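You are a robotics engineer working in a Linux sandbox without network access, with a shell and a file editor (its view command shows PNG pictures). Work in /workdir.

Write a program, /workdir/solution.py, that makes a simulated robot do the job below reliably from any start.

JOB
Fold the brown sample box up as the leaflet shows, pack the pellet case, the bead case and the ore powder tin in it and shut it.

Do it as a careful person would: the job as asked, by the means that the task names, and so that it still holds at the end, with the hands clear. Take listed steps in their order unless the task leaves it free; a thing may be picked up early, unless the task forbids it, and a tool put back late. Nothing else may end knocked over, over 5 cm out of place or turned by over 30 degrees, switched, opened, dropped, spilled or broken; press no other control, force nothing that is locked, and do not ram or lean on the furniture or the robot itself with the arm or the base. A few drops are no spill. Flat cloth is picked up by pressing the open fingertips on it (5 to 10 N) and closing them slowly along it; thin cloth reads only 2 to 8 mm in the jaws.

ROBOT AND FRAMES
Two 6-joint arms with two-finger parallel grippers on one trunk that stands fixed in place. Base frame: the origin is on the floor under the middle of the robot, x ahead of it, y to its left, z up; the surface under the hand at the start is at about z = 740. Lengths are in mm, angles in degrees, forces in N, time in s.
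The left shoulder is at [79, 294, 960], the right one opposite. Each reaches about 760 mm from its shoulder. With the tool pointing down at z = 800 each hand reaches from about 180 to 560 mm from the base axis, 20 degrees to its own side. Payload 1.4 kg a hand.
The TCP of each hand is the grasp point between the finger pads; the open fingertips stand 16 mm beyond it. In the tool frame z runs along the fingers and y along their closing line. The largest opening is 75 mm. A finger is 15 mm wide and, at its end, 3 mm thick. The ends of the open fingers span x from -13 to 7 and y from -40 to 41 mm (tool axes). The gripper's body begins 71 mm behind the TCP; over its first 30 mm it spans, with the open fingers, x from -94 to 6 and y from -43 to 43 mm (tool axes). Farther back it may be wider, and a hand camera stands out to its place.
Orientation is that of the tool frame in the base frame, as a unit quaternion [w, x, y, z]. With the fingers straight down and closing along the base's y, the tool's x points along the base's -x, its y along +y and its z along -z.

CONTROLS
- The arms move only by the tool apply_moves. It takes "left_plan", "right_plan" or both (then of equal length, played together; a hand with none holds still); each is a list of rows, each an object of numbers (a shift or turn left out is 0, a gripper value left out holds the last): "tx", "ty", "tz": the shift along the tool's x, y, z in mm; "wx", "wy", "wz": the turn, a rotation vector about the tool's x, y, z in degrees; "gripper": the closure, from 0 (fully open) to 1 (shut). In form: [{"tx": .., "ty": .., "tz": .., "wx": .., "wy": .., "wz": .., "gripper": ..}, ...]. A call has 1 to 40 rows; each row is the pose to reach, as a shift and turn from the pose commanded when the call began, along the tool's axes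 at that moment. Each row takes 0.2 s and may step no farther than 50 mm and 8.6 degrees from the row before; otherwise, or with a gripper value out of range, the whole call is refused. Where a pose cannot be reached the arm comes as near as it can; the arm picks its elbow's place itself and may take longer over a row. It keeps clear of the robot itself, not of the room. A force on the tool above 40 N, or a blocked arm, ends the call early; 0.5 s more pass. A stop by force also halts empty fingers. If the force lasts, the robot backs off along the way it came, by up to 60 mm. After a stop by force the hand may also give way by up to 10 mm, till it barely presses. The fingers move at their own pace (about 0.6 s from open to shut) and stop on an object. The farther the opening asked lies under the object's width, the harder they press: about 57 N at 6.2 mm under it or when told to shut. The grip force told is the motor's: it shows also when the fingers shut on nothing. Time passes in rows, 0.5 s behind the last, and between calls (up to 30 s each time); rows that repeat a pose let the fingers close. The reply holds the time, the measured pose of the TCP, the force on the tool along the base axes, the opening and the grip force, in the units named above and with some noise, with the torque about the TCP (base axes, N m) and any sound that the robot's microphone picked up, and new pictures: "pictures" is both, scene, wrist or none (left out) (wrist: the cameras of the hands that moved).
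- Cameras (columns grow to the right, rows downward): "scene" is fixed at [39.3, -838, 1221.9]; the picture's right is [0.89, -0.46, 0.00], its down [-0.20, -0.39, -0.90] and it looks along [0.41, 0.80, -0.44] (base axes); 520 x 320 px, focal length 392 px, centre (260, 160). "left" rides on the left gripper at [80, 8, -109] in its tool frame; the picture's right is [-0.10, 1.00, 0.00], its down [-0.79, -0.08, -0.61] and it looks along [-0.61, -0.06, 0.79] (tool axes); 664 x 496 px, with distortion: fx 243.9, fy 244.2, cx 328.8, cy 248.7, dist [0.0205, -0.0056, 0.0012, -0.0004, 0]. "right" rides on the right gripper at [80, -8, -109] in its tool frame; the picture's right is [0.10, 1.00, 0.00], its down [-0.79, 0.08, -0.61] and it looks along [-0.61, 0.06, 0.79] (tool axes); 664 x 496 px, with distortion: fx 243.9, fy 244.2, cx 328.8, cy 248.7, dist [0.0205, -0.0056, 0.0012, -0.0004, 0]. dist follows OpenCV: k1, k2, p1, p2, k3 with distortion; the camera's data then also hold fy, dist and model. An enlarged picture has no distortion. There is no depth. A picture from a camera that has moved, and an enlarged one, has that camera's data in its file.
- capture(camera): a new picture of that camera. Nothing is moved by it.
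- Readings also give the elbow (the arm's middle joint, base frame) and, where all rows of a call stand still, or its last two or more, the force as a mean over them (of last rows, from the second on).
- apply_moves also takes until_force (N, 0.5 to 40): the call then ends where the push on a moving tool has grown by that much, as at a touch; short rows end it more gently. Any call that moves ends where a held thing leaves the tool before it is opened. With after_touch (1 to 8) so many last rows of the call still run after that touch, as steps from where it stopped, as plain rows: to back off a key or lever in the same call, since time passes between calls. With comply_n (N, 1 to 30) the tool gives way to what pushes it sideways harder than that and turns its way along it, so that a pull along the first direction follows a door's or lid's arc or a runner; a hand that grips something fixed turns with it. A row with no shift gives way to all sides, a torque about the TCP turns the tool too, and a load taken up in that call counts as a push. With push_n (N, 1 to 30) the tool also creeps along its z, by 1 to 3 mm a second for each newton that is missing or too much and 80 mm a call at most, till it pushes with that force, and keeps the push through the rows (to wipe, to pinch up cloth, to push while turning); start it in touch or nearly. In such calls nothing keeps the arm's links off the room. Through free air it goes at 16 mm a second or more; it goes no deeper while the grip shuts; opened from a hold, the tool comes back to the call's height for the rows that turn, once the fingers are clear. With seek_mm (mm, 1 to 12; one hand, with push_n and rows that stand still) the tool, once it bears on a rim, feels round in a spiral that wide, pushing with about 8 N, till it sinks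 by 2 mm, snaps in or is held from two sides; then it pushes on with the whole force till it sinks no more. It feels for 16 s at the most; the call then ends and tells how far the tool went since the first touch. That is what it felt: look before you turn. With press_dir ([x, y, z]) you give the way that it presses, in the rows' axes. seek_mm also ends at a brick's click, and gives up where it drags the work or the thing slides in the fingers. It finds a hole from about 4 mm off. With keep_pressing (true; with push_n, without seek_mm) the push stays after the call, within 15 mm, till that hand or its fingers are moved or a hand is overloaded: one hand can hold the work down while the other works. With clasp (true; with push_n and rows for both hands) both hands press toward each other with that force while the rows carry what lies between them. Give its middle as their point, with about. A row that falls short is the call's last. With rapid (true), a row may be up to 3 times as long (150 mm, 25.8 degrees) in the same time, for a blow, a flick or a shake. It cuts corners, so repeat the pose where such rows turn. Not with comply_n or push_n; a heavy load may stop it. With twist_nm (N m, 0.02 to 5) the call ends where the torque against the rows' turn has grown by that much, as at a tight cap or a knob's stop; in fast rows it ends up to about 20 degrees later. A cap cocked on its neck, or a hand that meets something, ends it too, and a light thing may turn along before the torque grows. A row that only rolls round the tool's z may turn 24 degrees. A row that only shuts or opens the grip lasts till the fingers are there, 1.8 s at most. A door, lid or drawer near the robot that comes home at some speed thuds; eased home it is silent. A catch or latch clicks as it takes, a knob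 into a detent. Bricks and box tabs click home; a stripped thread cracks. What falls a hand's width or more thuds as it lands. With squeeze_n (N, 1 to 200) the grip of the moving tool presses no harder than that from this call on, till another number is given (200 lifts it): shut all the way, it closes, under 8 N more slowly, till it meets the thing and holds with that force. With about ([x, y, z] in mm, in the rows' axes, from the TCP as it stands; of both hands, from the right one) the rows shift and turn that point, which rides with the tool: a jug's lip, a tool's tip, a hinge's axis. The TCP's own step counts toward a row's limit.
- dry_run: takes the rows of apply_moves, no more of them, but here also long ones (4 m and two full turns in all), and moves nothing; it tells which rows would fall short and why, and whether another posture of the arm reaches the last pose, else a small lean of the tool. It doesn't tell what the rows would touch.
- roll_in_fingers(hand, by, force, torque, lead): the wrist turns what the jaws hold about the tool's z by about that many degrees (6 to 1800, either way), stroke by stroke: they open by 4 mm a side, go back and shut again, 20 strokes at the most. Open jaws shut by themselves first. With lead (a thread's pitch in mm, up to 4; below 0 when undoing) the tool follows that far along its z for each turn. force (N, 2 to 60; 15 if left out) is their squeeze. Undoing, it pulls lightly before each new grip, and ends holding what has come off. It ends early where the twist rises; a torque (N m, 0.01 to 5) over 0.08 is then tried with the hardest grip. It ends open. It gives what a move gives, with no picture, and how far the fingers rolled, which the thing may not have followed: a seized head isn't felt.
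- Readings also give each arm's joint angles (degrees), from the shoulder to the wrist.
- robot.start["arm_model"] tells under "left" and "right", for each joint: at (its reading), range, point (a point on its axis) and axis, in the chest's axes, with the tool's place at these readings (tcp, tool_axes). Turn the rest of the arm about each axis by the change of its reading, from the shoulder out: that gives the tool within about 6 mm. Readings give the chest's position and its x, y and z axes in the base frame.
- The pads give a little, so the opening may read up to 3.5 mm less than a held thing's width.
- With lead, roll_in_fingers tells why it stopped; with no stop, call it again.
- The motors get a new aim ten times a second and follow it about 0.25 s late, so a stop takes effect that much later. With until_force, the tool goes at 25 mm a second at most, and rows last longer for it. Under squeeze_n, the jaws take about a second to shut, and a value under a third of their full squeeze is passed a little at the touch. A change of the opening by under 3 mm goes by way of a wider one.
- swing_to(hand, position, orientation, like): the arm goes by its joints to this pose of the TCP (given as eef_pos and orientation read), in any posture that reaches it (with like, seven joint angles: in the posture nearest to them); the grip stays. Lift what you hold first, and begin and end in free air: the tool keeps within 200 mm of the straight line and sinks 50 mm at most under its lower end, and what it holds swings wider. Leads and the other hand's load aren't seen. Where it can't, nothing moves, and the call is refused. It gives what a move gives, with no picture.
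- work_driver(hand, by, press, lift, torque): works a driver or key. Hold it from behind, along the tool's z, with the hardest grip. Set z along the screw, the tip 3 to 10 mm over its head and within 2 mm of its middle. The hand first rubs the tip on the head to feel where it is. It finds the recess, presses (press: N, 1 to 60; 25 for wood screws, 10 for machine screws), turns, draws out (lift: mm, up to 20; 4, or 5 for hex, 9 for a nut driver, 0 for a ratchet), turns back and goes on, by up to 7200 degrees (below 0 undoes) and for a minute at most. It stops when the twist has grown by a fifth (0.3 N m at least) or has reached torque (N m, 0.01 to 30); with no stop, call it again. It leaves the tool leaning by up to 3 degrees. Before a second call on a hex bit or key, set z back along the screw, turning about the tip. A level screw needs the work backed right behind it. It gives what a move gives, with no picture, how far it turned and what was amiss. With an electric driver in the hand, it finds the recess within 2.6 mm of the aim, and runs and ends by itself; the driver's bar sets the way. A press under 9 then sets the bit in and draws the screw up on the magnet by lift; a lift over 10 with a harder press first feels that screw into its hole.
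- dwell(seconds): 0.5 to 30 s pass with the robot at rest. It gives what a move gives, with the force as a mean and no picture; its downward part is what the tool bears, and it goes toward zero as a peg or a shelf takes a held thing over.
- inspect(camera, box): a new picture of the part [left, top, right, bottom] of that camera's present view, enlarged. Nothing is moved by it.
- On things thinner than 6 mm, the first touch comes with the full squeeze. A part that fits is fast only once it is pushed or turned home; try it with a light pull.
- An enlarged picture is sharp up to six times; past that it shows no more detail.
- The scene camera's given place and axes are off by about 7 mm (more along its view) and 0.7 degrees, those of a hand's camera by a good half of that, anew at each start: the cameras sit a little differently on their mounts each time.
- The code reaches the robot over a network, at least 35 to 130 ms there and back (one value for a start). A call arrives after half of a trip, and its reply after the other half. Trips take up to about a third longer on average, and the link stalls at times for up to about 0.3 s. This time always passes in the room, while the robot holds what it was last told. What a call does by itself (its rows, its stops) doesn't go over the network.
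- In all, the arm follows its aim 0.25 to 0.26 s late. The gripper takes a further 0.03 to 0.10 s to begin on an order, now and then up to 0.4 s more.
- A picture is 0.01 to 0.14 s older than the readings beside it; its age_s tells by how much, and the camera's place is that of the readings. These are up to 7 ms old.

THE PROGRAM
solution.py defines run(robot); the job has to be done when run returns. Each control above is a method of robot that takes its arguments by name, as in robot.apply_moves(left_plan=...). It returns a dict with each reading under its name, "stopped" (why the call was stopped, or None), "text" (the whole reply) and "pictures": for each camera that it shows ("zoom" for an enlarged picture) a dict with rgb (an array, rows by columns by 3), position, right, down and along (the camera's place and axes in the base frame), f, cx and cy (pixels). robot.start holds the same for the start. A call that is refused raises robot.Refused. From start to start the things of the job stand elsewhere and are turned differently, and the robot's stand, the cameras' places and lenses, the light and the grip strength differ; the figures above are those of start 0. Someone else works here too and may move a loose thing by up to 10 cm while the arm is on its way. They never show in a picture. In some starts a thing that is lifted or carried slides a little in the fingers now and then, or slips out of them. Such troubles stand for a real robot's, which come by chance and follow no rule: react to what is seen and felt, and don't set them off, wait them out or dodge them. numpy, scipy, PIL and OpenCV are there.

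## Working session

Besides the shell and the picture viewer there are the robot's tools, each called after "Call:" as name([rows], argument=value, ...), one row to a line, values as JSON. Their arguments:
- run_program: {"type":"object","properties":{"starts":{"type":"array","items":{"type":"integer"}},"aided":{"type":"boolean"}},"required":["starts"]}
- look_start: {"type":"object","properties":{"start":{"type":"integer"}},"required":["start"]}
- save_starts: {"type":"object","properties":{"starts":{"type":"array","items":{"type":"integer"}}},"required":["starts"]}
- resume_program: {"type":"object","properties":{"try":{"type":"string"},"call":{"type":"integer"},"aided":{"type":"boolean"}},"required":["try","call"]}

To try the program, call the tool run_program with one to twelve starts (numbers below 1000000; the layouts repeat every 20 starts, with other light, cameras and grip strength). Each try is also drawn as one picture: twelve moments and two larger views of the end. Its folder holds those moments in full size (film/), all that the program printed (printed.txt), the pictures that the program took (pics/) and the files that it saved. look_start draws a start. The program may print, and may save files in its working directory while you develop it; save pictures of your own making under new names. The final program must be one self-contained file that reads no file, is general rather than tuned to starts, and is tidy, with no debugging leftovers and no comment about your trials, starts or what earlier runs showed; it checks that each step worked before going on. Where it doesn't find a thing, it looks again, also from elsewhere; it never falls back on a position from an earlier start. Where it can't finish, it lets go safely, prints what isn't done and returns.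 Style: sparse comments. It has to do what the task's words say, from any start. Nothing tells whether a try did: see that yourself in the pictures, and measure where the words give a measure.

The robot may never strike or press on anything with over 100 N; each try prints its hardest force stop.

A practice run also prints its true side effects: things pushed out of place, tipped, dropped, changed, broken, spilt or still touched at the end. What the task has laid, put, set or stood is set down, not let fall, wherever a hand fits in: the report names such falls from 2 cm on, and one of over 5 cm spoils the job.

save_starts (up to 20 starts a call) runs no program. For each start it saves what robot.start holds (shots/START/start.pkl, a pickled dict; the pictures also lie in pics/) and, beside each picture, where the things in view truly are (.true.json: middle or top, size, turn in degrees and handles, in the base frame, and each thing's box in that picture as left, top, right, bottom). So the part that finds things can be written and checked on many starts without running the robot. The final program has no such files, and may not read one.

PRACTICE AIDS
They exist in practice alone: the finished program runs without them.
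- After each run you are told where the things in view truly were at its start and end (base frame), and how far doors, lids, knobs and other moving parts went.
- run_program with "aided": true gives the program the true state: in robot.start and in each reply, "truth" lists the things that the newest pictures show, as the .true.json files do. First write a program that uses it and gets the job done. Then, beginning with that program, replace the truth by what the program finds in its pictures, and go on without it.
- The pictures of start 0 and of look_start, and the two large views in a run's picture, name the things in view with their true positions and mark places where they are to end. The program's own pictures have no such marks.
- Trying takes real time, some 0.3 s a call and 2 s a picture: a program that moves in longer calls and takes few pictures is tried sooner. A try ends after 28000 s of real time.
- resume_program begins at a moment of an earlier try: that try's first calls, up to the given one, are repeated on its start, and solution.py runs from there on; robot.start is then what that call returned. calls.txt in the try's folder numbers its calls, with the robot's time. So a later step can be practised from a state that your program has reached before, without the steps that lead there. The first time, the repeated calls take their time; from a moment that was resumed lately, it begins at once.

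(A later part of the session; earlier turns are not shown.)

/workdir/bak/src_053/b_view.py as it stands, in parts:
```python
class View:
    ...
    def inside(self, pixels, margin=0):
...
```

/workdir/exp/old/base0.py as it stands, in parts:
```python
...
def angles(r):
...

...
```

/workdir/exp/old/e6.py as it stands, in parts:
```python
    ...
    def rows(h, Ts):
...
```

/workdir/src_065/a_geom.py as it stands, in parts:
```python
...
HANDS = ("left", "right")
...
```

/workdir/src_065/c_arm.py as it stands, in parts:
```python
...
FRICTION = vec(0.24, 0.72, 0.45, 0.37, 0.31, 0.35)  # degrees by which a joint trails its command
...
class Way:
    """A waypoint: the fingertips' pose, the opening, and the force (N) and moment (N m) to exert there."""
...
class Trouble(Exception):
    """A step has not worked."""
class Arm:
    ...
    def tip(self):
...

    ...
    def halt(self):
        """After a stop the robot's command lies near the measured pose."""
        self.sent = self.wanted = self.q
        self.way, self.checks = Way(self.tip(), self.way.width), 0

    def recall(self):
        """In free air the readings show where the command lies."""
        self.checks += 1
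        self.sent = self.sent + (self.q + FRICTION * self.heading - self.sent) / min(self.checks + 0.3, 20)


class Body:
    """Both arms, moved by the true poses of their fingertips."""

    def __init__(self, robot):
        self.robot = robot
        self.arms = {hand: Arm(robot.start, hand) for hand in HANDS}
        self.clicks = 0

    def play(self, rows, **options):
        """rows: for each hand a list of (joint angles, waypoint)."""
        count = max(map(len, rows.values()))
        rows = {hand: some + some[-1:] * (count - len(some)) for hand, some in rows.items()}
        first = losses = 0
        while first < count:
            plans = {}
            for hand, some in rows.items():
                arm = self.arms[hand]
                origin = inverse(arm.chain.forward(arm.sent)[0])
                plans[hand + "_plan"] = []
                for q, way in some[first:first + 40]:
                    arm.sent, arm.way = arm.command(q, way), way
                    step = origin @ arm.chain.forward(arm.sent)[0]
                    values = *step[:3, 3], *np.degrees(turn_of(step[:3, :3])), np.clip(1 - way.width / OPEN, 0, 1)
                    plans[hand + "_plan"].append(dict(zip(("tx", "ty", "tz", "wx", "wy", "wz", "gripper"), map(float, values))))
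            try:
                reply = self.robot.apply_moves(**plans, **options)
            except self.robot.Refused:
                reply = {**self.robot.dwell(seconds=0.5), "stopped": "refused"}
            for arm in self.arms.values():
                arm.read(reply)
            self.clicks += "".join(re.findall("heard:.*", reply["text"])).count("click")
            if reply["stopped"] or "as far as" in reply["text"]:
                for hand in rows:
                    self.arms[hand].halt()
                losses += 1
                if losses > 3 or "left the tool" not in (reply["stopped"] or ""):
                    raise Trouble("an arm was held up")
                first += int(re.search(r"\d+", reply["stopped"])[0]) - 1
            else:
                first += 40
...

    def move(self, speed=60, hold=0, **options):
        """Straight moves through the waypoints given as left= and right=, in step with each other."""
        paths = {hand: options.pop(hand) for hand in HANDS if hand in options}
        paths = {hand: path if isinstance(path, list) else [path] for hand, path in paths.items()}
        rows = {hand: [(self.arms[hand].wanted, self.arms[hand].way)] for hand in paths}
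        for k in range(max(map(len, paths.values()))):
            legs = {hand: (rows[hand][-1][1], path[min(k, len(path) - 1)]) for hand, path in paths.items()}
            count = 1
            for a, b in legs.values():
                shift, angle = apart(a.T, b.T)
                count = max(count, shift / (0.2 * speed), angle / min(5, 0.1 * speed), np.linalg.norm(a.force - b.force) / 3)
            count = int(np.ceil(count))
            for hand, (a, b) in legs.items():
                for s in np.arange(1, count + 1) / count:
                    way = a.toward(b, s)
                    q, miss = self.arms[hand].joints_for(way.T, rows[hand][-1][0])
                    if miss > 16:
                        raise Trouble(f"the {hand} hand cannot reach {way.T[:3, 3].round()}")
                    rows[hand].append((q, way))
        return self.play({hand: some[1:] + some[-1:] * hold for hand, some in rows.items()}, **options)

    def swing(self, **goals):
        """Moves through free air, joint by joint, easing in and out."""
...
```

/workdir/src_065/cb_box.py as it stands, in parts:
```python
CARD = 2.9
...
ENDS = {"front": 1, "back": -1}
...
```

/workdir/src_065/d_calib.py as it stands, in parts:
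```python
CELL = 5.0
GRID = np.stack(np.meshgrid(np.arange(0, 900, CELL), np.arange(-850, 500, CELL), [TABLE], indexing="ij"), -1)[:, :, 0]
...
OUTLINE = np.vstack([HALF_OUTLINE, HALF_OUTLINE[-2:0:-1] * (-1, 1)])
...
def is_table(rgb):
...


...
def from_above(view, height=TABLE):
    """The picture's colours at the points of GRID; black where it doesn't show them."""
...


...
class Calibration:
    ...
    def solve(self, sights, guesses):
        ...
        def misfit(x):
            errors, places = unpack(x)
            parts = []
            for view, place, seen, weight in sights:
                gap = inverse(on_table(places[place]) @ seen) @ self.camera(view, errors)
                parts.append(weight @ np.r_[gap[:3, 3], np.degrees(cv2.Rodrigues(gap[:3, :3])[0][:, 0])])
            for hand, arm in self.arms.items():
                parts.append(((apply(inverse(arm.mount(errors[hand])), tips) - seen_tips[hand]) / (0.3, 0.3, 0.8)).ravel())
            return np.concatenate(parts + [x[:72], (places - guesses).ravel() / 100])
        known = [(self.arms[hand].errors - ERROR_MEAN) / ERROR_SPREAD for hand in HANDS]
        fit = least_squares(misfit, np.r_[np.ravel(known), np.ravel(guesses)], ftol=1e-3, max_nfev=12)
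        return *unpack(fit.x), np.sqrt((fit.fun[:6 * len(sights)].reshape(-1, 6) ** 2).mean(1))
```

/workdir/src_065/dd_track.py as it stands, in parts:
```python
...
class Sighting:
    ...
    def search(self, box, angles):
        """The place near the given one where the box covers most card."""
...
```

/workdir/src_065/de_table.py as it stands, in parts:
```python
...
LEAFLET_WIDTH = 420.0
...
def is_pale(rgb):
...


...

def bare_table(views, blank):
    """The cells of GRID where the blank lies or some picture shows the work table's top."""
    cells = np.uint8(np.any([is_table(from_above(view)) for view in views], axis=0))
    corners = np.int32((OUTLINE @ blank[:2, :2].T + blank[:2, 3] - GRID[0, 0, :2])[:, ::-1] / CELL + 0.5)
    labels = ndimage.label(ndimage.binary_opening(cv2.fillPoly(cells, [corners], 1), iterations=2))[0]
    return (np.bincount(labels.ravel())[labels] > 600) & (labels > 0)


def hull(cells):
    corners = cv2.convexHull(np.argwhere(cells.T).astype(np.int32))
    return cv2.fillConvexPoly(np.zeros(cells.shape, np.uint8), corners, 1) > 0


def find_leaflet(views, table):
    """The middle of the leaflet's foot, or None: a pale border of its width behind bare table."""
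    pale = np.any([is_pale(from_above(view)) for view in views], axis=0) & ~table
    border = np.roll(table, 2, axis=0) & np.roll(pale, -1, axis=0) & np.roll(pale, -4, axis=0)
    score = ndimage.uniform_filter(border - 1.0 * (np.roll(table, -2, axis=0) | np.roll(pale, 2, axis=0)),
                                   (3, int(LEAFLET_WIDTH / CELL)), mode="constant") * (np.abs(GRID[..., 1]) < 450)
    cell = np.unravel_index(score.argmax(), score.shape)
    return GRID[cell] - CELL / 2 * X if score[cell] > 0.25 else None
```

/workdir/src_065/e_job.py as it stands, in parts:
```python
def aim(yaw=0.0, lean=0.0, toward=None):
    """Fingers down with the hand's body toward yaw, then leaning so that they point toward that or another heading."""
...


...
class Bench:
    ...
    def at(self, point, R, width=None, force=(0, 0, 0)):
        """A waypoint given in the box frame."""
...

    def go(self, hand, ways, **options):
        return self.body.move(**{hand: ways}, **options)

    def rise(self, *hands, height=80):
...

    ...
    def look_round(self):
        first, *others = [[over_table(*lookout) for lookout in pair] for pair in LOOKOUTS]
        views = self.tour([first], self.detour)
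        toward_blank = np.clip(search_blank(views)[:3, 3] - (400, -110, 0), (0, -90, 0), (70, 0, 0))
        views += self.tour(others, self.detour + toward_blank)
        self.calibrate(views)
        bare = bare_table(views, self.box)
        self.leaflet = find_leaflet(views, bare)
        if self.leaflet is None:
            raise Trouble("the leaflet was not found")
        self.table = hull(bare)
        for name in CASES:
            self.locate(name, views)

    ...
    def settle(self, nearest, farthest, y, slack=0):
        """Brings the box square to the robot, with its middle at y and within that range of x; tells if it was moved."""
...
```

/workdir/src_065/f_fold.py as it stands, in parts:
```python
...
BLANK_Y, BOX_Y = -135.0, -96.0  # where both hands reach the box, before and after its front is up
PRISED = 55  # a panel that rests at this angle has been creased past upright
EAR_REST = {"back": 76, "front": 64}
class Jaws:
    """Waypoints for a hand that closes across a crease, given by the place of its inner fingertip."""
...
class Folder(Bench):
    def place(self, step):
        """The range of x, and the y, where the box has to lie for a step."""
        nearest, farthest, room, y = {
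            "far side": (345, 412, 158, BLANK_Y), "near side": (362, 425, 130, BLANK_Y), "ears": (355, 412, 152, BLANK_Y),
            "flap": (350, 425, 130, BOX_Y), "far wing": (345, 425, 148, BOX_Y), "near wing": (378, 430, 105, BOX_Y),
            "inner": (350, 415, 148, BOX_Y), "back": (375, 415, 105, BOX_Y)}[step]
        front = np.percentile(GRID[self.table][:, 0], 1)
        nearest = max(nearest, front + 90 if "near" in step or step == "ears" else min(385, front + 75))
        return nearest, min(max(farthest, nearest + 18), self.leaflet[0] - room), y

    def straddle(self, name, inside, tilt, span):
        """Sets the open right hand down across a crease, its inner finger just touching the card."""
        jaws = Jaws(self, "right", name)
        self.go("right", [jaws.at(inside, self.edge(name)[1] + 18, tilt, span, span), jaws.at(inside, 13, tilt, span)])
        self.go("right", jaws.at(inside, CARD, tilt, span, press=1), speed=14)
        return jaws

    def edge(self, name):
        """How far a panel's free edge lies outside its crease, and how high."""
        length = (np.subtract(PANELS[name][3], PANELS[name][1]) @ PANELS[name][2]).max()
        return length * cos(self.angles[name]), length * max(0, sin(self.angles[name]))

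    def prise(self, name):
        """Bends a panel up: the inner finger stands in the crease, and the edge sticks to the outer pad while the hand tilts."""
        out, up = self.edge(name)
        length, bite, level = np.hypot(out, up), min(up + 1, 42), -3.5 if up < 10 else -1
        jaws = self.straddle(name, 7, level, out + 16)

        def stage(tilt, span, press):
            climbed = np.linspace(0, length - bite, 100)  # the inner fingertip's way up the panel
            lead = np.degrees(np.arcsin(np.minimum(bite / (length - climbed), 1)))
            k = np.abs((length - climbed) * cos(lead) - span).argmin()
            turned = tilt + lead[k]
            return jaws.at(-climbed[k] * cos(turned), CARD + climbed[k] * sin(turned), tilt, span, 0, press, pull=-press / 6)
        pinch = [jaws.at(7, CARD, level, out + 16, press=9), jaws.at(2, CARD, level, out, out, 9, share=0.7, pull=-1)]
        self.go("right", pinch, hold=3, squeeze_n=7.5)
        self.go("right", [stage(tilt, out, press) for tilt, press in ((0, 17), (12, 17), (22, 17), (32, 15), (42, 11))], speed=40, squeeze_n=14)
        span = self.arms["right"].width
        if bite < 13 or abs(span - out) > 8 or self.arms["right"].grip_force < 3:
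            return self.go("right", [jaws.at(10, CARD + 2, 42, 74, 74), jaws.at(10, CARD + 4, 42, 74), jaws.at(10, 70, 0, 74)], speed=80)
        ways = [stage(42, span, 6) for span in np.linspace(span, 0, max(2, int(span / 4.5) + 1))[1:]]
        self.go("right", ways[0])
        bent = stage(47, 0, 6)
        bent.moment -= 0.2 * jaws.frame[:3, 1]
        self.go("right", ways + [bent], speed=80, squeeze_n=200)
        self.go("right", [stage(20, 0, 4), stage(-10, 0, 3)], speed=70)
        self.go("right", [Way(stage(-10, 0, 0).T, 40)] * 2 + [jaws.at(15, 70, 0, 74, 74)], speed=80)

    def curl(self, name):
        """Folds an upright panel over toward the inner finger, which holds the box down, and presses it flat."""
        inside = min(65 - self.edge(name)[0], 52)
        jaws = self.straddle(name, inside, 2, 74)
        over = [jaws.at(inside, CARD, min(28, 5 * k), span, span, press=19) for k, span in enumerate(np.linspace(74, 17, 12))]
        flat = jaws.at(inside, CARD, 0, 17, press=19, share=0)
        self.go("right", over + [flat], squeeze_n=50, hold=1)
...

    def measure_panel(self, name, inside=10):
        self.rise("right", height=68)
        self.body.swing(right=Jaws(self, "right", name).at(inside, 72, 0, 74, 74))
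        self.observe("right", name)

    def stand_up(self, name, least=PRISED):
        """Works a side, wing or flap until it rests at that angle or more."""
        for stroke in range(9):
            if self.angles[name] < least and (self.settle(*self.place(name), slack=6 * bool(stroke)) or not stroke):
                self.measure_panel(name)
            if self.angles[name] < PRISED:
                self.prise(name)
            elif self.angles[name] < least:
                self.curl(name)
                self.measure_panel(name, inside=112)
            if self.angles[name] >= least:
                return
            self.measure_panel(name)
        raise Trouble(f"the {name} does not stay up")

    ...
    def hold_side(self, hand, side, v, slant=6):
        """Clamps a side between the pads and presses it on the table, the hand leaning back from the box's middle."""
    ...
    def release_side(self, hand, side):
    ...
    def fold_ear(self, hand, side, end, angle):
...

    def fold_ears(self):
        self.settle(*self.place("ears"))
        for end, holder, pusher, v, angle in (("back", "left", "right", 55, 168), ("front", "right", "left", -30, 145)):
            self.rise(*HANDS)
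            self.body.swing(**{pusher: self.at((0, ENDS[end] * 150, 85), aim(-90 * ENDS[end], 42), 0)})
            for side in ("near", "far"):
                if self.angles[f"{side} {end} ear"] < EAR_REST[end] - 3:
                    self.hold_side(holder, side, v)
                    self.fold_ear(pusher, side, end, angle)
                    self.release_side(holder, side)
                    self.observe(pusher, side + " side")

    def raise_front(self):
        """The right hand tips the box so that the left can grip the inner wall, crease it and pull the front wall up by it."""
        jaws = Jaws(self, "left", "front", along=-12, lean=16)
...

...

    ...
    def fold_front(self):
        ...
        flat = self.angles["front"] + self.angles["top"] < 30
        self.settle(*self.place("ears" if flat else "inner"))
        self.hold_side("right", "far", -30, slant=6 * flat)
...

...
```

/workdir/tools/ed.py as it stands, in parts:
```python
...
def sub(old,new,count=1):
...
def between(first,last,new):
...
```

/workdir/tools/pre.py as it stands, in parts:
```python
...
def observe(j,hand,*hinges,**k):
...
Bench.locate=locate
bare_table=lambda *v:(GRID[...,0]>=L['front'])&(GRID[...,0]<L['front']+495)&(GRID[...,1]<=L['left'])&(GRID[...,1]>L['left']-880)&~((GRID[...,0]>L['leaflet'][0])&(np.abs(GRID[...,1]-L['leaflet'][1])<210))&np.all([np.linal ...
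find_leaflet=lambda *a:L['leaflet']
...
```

```bash
cd /workdir && PYTHONPATH=tools python3 - <<'E'
from ed import *
between('''def bare_table(views, blank):''','''def hull(cells):''','''def table_cells(views, blank):
    """The cells of GRID where some picture shows the work table's top, and those together with where the blank lies."""
    seen = np.any([is_table(from_above(view)) for view in views], axis=0)
    corners = np.int32((OUTLINE @ blank[:2, :2].T + blank[:2, 3] - GRID[0, 0, :2])[:, ::-1] / CELL + 0.5)
    labels = ndimage.label(ndimage.binary_opening(cv2.fillPoly(np.uint8(seen), [corners], 1), iterations=2))[0]
    flat = (np.bincount(labels.ravel())[labels] > 600) & (labels > 0)
    return ndimage.binary_opening(flat & seen), flat


''')
between('''def find_leaflet(views, table):''',None,'''def find_leaflet(views, flat):
    """The middle of the leaflet's foot, or None: a pale border of its width behind what lies flat."""
    pale = np.any([is_pale(from_above(view)) for view in views], axis=0) & ~flat
    border = np.roll(flat, 2, axis=0) & np.roll(pale, -1, axis=0) & np.roll(pale, -4, axis=0)
    votes = border - 1.0 * (np.roll(flat, -2, axis=0) | np.roll(pale, 2, axis=0))
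    along, best, foot = np.arange(-LEAFLET_WIDTH / 2, LEAFLET_WIDTH / 2, CELL) / CELL, 0.25, None
    for slope in np.linspace(-0.14, 0.14, 15):
        line = np.abs(np.arange(-8, 9)[:, None] - slope * along) < 1.5
        score = cv2.filter2D(votes, -1, line / line.sum(), borderType=cv2.BORDER_CONSTANT) * (np.abs(GRID[..., 1]) < 450)
        if score.max() > best:
            best, foot = score.max(), GRID[np.unravel_index(score.argmax(), score.shape)] - (CELL / 2 + 150 * abs(slope)) * X
    return foot
''')
sub('''        bare = bare_table(views, self.box)
        self.leaflet = find_leaflet(views, bare)''','''        bare, flat = table_cells(views, self.box)
        self.leaflet = find_leaflet(views, flat)''')
sub('''bare_table=lambda *v:(GRID''','''table_cells=lambda *v:(bare_table(),0)
bare_table=lambda *v:(GRID''')
between('''            if reply["stopped"] or "as far as" in reply["text"]:''','''    def move(self, speed''','''            for hand, arm in self.arms.items():
                if reply["stopped"] or re.search(hand + " hand out of reach", reply["text"]):
                    rows.setdefault(hand, [(arm.wanted, arm.way)] * count)
                    arm.halt()
            if "left the tool" in (reply["stopped"] or "") and losses < 3:
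                first, losses = first + int(re.search(r"\\d+", reply["stopped"])[0]) - 1, losses + 1
            elif reply["stopped"] or "out of reach" in reply["text"]:
                raise Trouble("an arm was held up")
            else:
                first += 40

''')
sub('''                reply = {**self.robot.dwell(seconds=0.5), "stopped": "refused"}''','''                for hand, command in commands.items():
                    self.arms[hand].sent = command
                raise Trouble("a move was refused")''')
sub('''            plans = {}
''','''            plans, commands = {}, {hand: self.arms[hand].sent for hand in rows}
''')
between('''    def recall(self):''','''class Body:''','''    def recall(self):
        """In free air the readings show where the command lies."""
        surprise = self.q + FRICTION * self.heading - self.sent
        self.checks = 1 if (np.abs(surprise) > 2 * FRICTION + 1.2).any() else self.checks + 1
        self.sent = self.sent + surprise / min(self.checks, 20)


''')
sub("Way(self.tip(), self.way.width), 0\n","Way(self.tip(), self.way.width), 0.3\n")
sub("        return self.play({hand: some[1:]","        self.play({hand: some[1:]")
sub("        return self.body.move(**{hand: ways}, **options)","        self.body.move(**{hand: ways}, **options)")
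between('''        nearest, farthest, room, y = {''','''    def straddle(''','''        nearest, farthest, room, y = PLACES[step]
        front = np.percentile(GRID[self.table][:, 0], 1)
        nearest = max(nearest, front + 90 if "near" in step else min(385, front + 72))
        return nearest, min(max(farthest, nearest + 18), self.leaflet[0] - room), y

''')
sub('''PRISED = 55''','''# For each step: the least and the greatest x of the box's middle, its least distance from the leaflet, and its y.
PLACES = {"far side": (345, 405, 158, BLANK_Y), "near side": (364, 420, 125, BLANK_Y), "near ears": (355, 425, 125, BLANK_Y),
          "far ears": (350, 403, 157, BLANK_Y), "inner": (350, 408, 152, BOX_Y), "flap": (350, 420, 130, BOX_Y),
          "far wing": (345, 412, 154, BOX_Y), "near wing": (372, 425, 118, BOX_Y), "back": (375, 412, 108, BOX_Y)}
PRISED = 55''')
between('''    def straddle(''','''    def edge(''','''    def straddle(self, name, inside, tilt, span, inward=0.0):
        """Sets the open right hand down across a crease, its inner finger just touching the card."""
        jaws = Jaws(self, "right", name)
        self.go("right", [jaws.at(inside, self.edge(name)[1] + 18, tilt, span, span), jaws.at(inside, 13, tilt, span)])
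        self.go("right", [jaws.at(inside + inward, 11, tilt, span), jaws.at(inside + inward, CARD, tilt, span, press=1)], speed=14)
        return jaws

''')
sub('''        ways = [stage(42, span, 6) for span in np.linspace(span, 0, max(2, int(span / 4.5) + 1))[1:]]
        self.go("right", ways[0])
        bent = stage(47, 0, 6)''','''        tilt = 40 if "near" in name else 47
        ways = [stage(min(tilt, 42), span, 6) for span in np.linspace(span, 0, max(2, int(span / 4.5) + 1))[1:]]
        self.go("right", ways[0])
        bent = stage(tilt, 0, 6)''')
between('''        inside = min(65 - self.edge(name)[0], 52)''','''    def measure_panel''','''        inside = min(72 - self.edge(name)[0], 60)
        jaws = self.straddle(name, inside - 10, 1, 74, inward=10)
        over = [jaws.at(inside, CARD, min(28, 5 * k), span, span, press=19, pull=-k / 12)
                for k, span in enumerate(np.linspace(74, inside - 33, 12))]
        flat = jaws.at(inside, CARD, 0, inside - 33, press=19, share=0, pull=-1)
        self.go("right", over + [flat], squeeze_n=50, hold=1)
        self.go("right", over[::-2] + [jaws.at(inside, CARD, 0, 74, 74), jaws.at(inside - 12, 20, 0, 74), jaws.at(inside - 15, 70, 0, 74)], speed=80)

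''')
between('''            if self.angles[name] < PRISED:
                self.prise(name)''','''        raise Trouble(f"the {name} does not stay up")''','''            if self.angles[name] < PRISED:
                self.prise(name)
                self.measure_panel(name)
            elif self.angles[name] < least:
                self.curl(name)
                self.measure_panel(name, inside=112)
            else:
                return
''')
sub('''        self.observe("right", name)

''','''        self.observe("right", name)
        if (self.angles[name] > 78) != (inside > 50) and not again:
            self.measure_panel(name, 122 - inside, True)

''')
sub('''    def measure_panel(self, name, inside=10):
''','''    def measure_panel(self, name, inside=10, again=False):
        """A leaning panel is best seen from over its crease, an upright one from farther inside."""
''')
between('''    def fold_ears(self):''','''    def raise_front(self):''','''    def fold_ears(self):
        for side, end in (("near", "front"), ("near", "back"), ("far", "back"), ("far", "front")):
            holder, pusher, v, angle = ("left", "right", 55, 168) if end == "back" else ("right", "left", -30, 145)
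            if self.angles[f"{side} {end} ear"] < EAR_REST[end] - 3:
                self.settle(*self.place(side + " ears"), slack=4)
                self.rise(*HANDS)
                self.body.swing(**{pusher: self.at((0, ENDS[end] * 150, 85), aim(-90 * ENDS[end], 42), 0)})
                self.hold_side(holder, side, v)
                self.fold_ear(pusher, side, end, angle)
                self.release_side(holder, side)
                self.observe(pusher, side + " side")

''')
sub('''self.place("ears" if flat else "inner"))''','''self.place("far ears" if flat else "inner"), slack=4)''')
E
grep -n "bare_table" tools/*.py exp/*.py | cut -c1-80; grep -h "as far as\|out of reach" runs/06*/out.txt | sed 's/.*>>//' | cut -c1-160 | sort | uniq -c | sort -rn | head -8; grep -B4 -A4 "^#564" runs/065_start5/all.txt | cut -c1-140
```

```text
tools/calall.py:19:            bare=bare_table(views) if 'blank' not in bare_tab
tools/pre.py:75:table_cells=lambda *v:(bare_table(),0)
tools/pre.py:76:bare_table=lambda *v:(GRID[...,0]>=L['front'])&(GRID[...,0]<L['f
tools/v5.py:15:    print(s,*out,find_leaflet(good,bare_table(good)))
tools/v5.py:16:    ims.append(np.uint8(np.dstack([bare_table(good)]*3)*200)[::-1
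tools/v6.py:9:    T=bare_table(good); L=find_leaflet(good,T); g=GRID[T]
      2   ["left hand out of reach, approached as far as the arm can: row 16 (row 16: the arm would meet the robot's body; short by 18.0 mm and 2.0 degrees)"]
      1   ['left hand out of reach, approached as far as the arm can: row 5 (row 5: joint 4 at its end (1 is at the shoulder); short by 2.0 mm and 3.0 degrees)']
      1   ["left hand out of reach, approached as far as the arm can: row 3 (row 3: the arm would meet the robot's body; short by 8.0 mm and 0.0 degrees)"]
      1   ["left hand out of reach, approached as far as the arm can: row 15 (row 15: the arm would meet the robot's body; short by 9.0 mm and 1.0 degrees)"]
      1   ["left hand out of reach, approached as far as the arm can: row 15 (row 15: the arm would meet the robot's body; short by 5.0 mm and 1.0 degrees)"]
#559 t1128 travel:997 l [ 49.4 268.8  88.4] e [-2.3 -0.5 -1.6] r1 F [ 1. -0. -0.] w 74.8 g 0 ft [ 5. -2.  0.]
#561 t1130 pellet case [458.4 175.    0. ] e [ 1.4 10. ] uv [ 49.5 273.5]
#562 t1132 carry:1530 l [ 48.3 273.9   6.1] e [-1.2  0.3  0.1] r0 F [ 0. -0. -2.] w 74.8 g 0 ft [0. 0. 2.]
#563 t1136 carry:1531 l [ 46.9 274.6   4. ] e [-2.6  1.  -2. ] r0 F [ 0. -0. -2.] w 0.0 g 42 ft [ 0. -0.  1.]
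#564 t1137 check_grip:1201 l [ 46.9 274.6   4. ] e [-2.6  1.  -2. ] r0 F [ 0. -0. -2.] w 0.0 g 42 ft [0. 0. 1.]
PRINT While packing the cases: the left hand does not hold the pellet case.
#565 t1139 loosen:1064 l [ 45.7 275.    1.9] e [-1.2  0.4 -2. ] r0 F [ 0. -0. -2.] w 24.9 g 0 ft [-1. -0.  1.]
#565 t1139 loosen:1064 r [ -57.2 -325.8  221.8] e [ 2.7 -2.  -1.9] r1 F [-0. -0.  1.] w 75.1 g 0 ft [-1.  1.  0.]
#566 t1141 rise:933 l [ 46.7 274.6 129.8] e [-0.2  0.  -0.2] r0 F [-0.  0.  3.] w 24.9 g 0 ft [-0.  0. -2.]
```

```bash
cd /workdir && wc -l src/*.py
```

```text
  113 src/a_geom.py
   52 src/b_view.py
  227 src/c_arm.py
   49 src/cb_box.py
  202 src/d_calib.py
  165 src/dd_track.py
   84 src/de_table.py
  186 src/e_job.py
  361 src/f_fold.py
  182 src/g_pack.py
 1621 total
```

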